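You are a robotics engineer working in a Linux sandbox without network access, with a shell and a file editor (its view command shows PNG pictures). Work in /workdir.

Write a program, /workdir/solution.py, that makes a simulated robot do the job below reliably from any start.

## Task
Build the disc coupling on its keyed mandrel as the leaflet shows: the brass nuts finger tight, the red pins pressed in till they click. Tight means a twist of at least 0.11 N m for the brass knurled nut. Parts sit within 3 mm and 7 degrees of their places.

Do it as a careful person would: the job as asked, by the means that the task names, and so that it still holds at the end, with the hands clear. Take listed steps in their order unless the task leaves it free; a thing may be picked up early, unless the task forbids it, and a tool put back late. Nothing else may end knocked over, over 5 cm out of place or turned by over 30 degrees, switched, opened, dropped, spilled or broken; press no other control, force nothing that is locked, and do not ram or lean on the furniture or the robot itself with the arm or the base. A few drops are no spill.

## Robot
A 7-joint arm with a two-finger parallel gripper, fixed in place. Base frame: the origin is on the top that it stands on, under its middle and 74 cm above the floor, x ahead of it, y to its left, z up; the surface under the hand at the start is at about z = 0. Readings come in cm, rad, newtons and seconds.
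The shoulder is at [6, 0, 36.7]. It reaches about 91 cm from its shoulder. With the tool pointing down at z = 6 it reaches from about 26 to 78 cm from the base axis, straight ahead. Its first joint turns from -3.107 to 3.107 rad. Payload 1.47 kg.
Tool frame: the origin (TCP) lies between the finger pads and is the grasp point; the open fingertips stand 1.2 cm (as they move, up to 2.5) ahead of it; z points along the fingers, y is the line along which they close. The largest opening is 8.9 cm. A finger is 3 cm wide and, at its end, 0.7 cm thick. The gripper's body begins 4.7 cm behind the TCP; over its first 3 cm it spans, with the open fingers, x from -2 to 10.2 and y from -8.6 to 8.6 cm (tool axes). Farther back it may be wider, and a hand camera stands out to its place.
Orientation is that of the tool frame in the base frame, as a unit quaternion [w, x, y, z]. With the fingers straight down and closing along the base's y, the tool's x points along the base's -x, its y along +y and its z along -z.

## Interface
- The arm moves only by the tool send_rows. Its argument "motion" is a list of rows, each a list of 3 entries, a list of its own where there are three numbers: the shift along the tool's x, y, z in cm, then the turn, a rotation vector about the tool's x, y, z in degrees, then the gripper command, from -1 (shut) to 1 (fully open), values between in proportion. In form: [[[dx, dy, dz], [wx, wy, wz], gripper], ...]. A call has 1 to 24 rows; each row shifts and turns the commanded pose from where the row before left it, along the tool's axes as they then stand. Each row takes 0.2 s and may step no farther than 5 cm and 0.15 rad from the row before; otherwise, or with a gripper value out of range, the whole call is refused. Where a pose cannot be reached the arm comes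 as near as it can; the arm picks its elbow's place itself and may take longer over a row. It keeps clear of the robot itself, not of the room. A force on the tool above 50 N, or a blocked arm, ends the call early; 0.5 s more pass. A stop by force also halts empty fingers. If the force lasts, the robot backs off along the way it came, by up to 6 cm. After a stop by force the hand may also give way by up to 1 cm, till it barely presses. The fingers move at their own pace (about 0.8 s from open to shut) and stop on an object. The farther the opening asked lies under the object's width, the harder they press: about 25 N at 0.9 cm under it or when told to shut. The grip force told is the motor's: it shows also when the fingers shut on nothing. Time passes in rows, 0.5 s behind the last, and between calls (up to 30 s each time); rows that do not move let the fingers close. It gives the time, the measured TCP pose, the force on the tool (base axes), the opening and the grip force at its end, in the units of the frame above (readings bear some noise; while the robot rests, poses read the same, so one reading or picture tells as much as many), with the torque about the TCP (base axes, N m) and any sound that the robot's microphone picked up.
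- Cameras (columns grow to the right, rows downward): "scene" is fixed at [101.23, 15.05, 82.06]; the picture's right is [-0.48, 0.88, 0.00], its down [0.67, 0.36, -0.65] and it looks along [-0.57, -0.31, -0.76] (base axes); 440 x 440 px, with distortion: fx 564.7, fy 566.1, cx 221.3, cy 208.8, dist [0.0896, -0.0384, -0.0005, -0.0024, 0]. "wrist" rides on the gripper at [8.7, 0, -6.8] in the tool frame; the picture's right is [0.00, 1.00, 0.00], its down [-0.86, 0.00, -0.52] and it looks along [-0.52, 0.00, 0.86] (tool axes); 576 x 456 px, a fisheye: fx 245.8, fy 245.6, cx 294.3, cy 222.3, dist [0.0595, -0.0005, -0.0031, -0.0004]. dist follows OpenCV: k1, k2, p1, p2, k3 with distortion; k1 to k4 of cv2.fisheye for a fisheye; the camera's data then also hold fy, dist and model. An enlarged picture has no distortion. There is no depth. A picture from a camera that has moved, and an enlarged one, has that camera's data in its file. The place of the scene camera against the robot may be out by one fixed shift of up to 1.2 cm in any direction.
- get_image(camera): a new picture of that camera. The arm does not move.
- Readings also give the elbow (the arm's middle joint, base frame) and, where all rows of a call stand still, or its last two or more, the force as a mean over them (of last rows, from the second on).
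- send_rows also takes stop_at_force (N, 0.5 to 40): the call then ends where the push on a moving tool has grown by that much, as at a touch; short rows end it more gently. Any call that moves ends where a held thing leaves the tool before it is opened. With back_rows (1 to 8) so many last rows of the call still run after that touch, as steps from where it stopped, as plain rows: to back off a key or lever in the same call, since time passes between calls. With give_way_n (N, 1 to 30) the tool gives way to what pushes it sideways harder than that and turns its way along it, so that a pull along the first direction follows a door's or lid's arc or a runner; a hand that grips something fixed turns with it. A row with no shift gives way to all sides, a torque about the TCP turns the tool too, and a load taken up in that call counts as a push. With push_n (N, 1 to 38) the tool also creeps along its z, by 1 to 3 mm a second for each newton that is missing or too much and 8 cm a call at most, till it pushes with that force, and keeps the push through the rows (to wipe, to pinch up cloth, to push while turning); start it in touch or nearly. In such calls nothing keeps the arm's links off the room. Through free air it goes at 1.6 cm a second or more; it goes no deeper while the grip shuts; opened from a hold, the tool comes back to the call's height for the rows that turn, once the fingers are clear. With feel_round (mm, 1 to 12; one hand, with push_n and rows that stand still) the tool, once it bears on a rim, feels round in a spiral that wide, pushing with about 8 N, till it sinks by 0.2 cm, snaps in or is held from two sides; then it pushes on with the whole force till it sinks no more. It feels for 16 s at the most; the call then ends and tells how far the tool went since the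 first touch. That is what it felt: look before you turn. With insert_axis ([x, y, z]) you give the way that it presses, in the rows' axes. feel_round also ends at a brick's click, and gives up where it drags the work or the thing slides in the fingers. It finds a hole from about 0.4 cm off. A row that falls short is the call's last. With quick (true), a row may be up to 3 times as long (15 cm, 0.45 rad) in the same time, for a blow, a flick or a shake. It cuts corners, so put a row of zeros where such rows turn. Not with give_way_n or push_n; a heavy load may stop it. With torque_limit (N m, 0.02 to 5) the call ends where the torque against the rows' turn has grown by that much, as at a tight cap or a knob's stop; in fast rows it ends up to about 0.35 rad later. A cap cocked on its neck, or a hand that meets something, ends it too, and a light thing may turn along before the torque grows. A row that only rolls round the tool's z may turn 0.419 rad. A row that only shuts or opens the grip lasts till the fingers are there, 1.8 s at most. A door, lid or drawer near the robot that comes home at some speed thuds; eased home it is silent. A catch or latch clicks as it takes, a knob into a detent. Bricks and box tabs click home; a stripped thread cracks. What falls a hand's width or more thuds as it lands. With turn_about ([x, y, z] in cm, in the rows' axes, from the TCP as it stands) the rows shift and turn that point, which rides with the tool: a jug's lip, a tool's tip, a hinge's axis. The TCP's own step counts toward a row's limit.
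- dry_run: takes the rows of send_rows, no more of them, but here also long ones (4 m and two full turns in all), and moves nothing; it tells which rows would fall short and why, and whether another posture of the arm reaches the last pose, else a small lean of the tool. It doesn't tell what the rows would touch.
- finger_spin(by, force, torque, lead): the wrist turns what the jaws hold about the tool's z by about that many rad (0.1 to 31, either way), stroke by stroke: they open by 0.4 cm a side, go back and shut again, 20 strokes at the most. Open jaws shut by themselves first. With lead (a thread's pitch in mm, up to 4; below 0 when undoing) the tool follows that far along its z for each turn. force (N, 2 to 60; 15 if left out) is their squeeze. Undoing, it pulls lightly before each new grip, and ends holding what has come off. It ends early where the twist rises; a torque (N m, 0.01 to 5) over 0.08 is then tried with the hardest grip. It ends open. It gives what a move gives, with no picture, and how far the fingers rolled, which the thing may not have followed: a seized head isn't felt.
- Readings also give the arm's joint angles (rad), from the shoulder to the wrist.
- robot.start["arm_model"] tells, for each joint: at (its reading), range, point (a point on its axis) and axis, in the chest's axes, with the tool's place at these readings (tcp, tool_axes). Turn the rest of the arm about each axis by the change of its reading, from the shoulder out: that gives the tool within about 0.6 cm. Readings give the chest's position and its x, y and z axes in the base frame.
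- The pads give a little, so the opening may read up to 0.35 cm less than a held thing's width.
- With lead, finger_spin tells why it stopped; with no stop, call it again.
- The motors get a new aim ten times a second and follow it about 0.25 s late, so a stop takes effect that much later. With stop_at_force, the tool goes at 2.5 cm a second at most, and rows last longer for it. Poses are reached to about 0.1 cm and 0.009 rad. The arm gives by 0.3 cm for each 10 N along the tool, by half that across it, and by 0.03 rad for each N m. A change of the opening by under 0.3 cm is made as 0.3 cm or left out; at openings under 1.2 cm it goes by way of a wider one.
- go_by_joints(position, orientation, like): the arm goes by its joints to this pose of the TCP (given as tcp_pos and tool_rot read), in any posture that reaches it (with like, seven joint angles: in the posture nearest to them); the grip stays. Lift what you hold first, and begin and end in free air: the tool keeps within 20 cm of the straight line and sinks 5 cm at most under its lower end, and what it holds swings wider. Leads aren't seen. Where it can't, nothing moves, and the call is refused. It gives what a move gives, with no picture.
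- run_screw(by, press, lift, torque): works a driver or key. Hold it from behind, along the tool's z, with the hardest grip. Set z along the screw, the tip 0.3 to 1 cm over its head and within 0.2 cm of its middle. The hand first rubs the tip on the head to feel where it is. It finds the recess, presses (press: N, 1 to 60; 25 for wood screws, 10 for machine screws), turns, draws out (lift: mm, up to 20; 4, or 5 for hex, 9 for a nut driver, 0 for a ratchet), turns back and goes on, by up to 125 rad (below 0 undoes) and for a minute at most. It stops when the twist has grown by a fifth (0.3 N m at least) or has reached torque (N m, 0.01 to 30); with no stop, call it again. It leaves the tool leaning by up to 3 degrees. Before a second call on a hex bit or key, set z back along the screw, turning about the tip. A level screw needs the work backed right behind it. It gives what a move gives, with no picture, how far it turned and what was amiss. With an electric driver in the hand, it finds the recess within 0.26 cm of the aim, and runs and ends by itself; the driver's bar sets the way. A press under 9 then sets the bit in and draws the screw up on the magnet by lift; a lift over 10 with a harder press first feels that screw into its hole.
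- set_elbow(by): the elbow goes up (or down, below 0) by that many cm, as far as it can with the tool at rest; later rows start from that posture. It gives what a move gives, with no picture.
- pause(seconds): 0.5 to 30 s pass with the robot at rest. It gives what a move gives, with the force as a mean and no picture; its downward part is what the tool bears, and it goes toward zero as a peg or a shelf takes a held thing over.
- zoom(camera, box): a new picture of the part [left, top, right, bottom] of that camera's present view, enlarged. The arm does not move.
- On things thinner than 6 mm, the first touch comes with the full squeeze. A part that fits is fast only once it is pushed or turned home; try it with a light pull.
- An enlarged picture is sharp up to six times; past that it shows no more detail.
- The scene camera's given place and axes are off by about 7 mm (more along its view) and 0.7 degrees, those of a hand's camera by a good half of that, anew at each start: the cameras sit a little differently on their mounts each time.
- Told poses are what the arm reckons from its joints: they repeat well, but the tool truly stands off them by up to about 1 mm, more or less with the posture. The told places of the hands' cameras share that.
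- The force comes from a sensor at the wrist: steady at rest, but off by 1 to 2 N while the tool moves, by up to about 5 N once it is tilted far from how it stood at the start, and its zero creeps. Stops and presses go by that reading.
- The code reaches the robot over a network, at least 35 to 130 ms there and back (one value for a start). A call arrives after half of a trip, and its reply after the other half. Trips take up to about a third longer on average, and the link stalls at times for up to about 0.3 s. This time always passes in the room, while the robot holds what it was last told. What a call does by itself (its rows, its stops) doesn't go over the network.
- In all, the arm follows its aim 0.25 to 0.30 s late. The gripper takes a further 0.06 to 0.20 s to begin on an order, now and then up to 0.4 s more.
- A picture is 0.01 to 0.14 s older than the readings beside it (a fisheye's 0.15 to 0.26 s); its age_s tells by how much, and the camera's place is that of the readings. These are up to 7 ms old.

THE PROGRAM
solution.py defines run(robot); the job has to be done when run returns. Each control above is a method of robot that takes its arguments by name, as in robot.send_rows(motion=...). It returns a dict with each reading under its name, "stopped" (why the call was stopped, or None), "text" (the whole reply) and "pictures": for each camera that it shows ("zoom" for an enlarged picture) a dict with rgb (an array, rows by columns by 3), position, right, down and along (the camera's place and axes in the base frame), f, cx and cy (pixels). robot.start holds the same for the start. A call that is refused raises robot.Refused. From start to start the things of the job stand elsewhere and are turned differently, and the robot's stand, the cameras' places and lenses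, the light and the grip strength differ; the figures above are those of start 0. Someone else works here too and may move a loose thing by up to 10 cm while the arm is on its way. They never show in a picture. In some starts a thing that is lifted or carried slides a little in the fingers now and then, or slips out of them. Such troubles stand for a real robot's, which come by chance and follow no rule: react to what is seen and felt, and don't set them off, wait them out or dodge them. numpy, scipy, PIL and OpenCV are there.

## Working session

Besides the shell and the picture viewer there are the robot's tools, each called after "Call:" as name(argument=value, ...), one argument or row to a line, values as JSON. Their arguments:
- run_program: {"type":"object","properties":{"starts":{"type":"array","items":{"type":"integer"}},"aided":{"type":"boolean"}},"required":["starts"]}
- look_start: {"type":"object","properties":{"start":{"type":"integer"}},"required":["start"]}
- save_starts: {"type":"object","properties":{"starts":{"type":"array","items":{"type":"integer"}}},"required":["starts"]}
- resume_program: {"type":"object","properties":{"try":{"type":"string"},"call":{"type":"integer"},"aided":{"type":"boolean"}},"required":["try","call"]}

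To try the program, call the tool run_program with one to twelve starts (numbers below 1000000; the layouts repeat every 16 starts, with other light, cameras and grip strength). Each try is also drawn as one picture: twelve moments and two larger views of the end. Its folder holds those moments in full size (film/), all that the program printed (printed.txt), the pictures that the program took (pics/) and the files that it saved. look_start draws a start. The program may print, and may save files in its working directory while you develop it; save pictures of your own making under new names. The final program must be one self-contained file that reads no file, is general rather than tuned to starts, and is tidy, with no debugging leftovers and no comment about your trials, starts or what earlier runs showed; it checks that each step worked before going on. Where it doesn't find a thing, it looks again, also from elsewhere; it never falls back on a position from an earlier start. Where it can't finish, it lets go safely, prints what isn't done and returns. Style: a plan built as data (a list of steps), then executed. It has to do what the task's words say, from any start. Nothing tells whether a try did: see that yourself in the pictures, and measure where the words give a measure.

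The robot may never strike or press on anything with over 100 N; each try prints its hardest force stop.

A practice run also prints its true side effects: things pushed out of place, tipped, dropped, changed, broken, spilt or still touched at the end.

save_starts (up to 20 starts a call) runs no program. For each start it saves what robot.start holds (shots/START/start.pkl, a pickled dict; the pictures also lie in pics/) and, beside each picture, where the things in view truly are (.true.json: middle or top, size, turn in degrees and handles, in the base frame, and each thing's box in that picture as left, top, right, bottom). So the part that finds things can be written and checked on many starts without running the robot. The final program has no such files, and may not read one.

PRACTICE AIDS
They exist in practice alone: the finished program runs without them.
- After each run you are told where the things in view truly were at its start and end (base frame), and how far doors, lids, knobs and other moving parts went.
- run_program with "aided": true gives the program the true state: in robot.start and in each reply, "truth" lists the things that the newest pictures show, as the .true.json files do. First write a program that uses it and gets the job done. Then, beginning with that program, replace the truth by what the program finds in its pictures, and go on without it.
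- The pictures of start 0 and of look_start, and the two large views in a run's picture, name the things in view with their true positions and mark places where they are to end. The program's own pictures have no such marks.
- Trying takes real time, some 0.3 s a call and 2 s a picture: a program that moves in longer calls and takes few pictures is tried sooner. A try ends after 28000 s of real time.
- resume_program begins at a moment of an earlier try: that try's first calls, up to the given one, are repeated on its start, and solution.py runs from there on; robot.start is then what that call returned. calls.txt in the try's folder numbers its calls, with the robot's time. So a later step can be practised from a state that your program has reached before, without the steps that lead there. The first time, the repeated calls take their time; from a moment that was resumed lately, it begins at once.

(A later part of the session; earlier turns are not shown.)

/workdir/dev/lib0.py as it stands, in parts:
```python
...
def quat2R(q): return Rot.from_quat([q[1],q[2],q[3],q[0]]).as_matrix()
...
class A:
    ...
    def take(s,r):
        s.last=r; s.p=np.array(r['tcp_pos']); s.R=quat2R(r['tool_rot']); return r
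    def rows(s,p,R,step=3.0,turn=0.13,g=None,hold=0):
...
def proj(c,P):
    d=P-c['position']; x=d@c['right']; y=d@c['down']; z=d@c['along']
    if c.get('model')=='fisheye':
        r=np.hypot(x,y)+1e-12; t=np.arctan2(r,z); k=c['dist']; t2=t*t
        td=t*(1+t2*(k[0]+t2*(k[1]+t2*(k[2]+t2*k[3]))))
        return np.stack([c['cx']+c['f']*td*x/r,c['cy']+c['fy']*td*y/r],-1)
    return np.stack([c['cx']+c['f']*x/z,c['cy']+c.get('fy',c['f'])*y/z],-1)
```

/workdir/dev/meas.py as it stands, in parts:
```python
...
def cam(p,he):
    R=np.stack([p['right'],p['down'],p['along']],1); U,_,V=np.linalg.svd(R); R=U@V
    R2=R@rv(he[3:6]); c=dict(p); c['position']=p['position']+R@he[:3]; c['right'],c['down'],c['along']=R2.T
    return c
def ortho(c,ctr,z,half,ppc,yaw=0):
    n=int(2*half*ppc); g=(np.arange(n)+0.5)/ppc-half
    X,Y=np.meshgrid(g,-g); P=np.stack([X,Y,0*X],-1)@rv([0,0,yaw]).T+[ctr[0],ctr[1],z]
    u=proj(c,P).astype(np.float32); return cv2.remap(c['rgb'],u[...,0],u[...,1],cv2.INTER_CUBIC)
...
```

View /tmp/a.png

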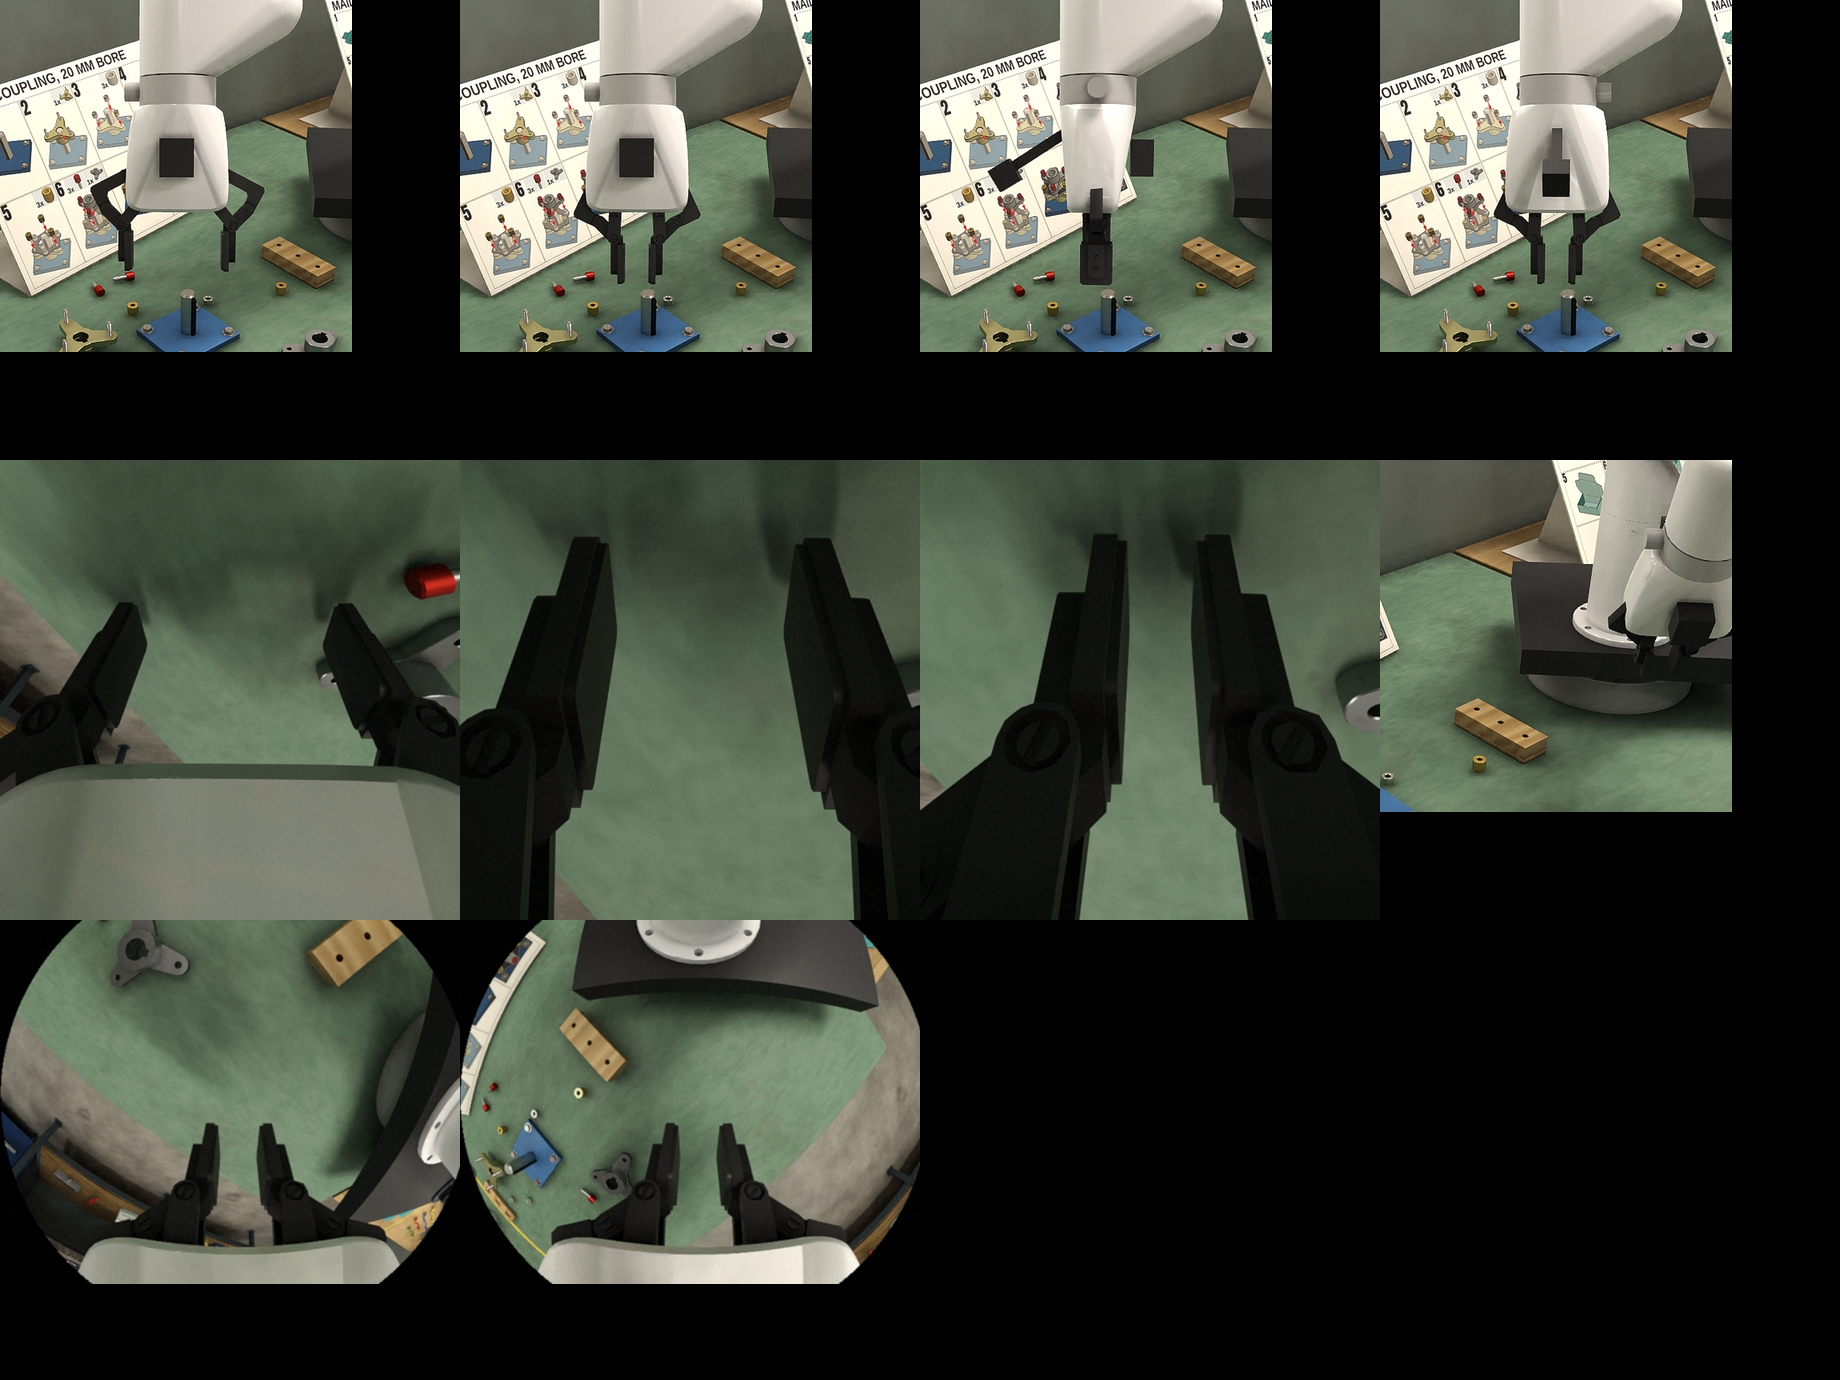

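```bash
cd /workdir; d=runs/006_start4; grep -v -E "^(STOP|chest|elbow|joint|tool_rot|time_s|grasp|wrist_|opening|tcp_pos|mean)" $d/printed.txt | cut -c1-200| sed -n 6,30p; cd dev; cat > m2.py <<'E'
from meas import *
he=np.array([-0.1662,-0.2399,0.4115,-0.005,-0.0045,-0.0087])
L=pickle.load(open('/workdir/runs/006_start4/log.pkl','rb'))
S=[(p,r) for t,k,p,r in L if k=='scene']
def plane(c,O,A,B,ra,rb,ppc):
    a=np.arange(ra[0],ra[1],1/ppc); b=np.arange(rb[0],rb[1],1/ppc); X,Y=np.meshgrid(a,b)
    u=proj(c,O+X[...,None]*A+Y[...,None]*B).astype(np.float32); im=cv2.remap(c['rgb'],u[...,0],u[...,1],cv2.INTER_CUBIC)
    im=(255*(im/255)**.7).astype(np.uint8)
    for v in range(int(np.ceil(ra[0]/2))*2,int(ra[1]),2):
        x=int((v-ra[0])*ppc); im[::4,x]=(255,0,0); cv2.putText(im,str(v),(x-6,10),0,.35,(255,0,0))
    for v in range(int(np.ceil(rb[0]/2))*2,int(rb[1]),2):
        y=int((v-rb[0])*ppc); im[y,::4]=(255,0,0); cv2.putText(im,str(v),(0,y),0,.35,(255,0,0))
    return im
ims=[]
for i,ax in ((0,1),(1,1),(2,0)):
    c,r=S[i]; R=quat2R(r['tool_rot']); ims.append(plane(c,np.array(r['tcp_pos']),R[:,ax],R[:,2],(-11,12),(-23,5),20))
c=cam([p for t,k,p,r in L if t=='stand'][1],he)
im=ortho(c,(14,0),10,20,14); 
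for v in range(-4,34,2): im[::4,int((v+6)*14)]=(255,0,0); cv2.putText(im,str(v),(int((v+6)*14)-6,10),0,.35,(255,0,0))
for v in range(-18,20,2): im[int((20-v)*14),::4]=(255,0,0); cv2.putText(im,str(v),(0,int((20-v)*14)),0,.35,(255,0,0))
cv2.imwrite('/tmp/a.png',np.hstack(ims+[im])[...,::-1])
E
python3 m2.py
```

```text
8.9 8.89 [50.02, -12.02, 1.2] [0.2, 0.1, 0.7] [50.02, -12.02, 1.2] [0.26, 0.05, 0.39]
stopped in row 16: the force on the tool changed by as much as was asked; the commanded pose now lies on the row's line, as far along as the tool got
  up1 [49.95, -12.02, 2.19]
7.5 7.49 [50.08, -11.99, 1.71] [0.0, 0.2, 0.2] [50.08, -11.99, 1.71] [0.04, 0.11, 0.13]
  up1 [49.98, -11.95, 2.65]
6.8 6.75 [50.15, -12.04, 1.89] [-0.1, -0.1, 0.6] [50.05, -12.06, 1.89] [0.33, 0.0, 0.38]
  up1 [49.98, -12.03, 2.88]
5.5 5.49 [50.1, -12.02, 2.17] [0.1, -0.5, 0.5] [49.99, -12.03, 2.16] [0.21, -0.27, 0.14]
  up1 [49.98, -12.01, 3.15]
4 3.95 [49.98, -12.0, 2.41] [-0.1, 0.2, 0.3] [49.98, -12.0, 2.41] [0.02, 0.15, 0.19]
  up1 [49.96, -11.98, 3.39]
3 2.97 [50.07, -11.99, 2.46] [-0.1, -0.1, 0.5] [50.07, -11.99, 2.46] [0.12, -0.16, 0.3]
  up1 [50.07, -12.01, 3.45]
2.2 2.17 [49.97, -12.01, 2.51] [-0.3, -0.1, 0.3] [49.97, -12.01, 2.51] [-0.08, -0.09, 0.17]
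  up1 [49.97, -12.03, 3.51]
1.5 1.47 [50.01, -11.98, 2.48] [0.0, -0.1, 0.2] [50.01, -11.99, 2.48] [0.06, -0.01, 0.06]
  up1 [49.99, -11.99, 3.45]
0 0.0 [50.0, -12.0, 2.4] [0.1, -0.3, 0.0] [50.0, -12.0, 2.4] [0.15, -0.24, 0.04]
  up1 [49.94, -11.99, 3.37]
[40, -12, 10] [-0.34  0.17  0.    2.64 -0.    0.32  0.71] 0.0 -> [-0.281, 0.173, -0.052, 2.646, 0.035, 0.323, 0.681] [39.97, -12.01, 9.96] [-0.1   0.06 -0.  ] 1.2 None [[ 39.98 -11.94   9.97]]
[40, -12, 10] [-0.34  0.17 -0.    2.65 -0.    0.32 -2.43] 0.0 -> [-0.36, 0.173, 0.019, 2.644, -0.005, 0.326, -2.428] [39.99, -11.94, 9.99] [-0.06 -0.1  -0.1 ] 4.3 None [[ 40.   -11.97   9.99]]
[40, -12, 10.3] [-0.34  0.16 -0.    2.65 -0.    0.33 -2.43] 0.0 -> [-0.361, 0.162, 0.021, 2.646, -0.005, 0.335, -2.428] [40.0, -11.95, 10.27] [-0.06 -0.1  -0.16] 0.8 None [[ 39.98 -11.92  10.27]]
[40, -12.05, 10.3] [-0.34  0.16 -0.    2.65 -0.    0.33 -2.44] 0.0 -> [-0.363, 0.162, 0.019, 2.644, -0.005, 0.337, -2.429] [40.01, -12.08, 10.28] [-0.06 -0.1  -0.16] 0.8 None [[ 39.99 -12.08  10.3 ]]
[30, 0, 14] [ 0.   -0.37 -0.    3.05 -0.    0.46  1.57] 0.0 -> [-0.021, -0.375, 0.031, 3.056, 0.021, 0.457, 1.56] [29.98, 0.01, 13.99] [-0.24 -0.08  0.  ] 5.3 None [[30.    0.03 14.01]]
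[28, 0, 18] [-0.02 -0.21  0.02  2.72  0.01  1.07  3.05] 2.46 -> [-0.374, -0.234, 0.384, 2.719, 0.087, 1.075, 3.067] [28.01, -0.04, 17.98] [-0.22  0.18 -0.05] 2.5 None [[ 2.803e+01 -2.000e-02  1.800e+0
```

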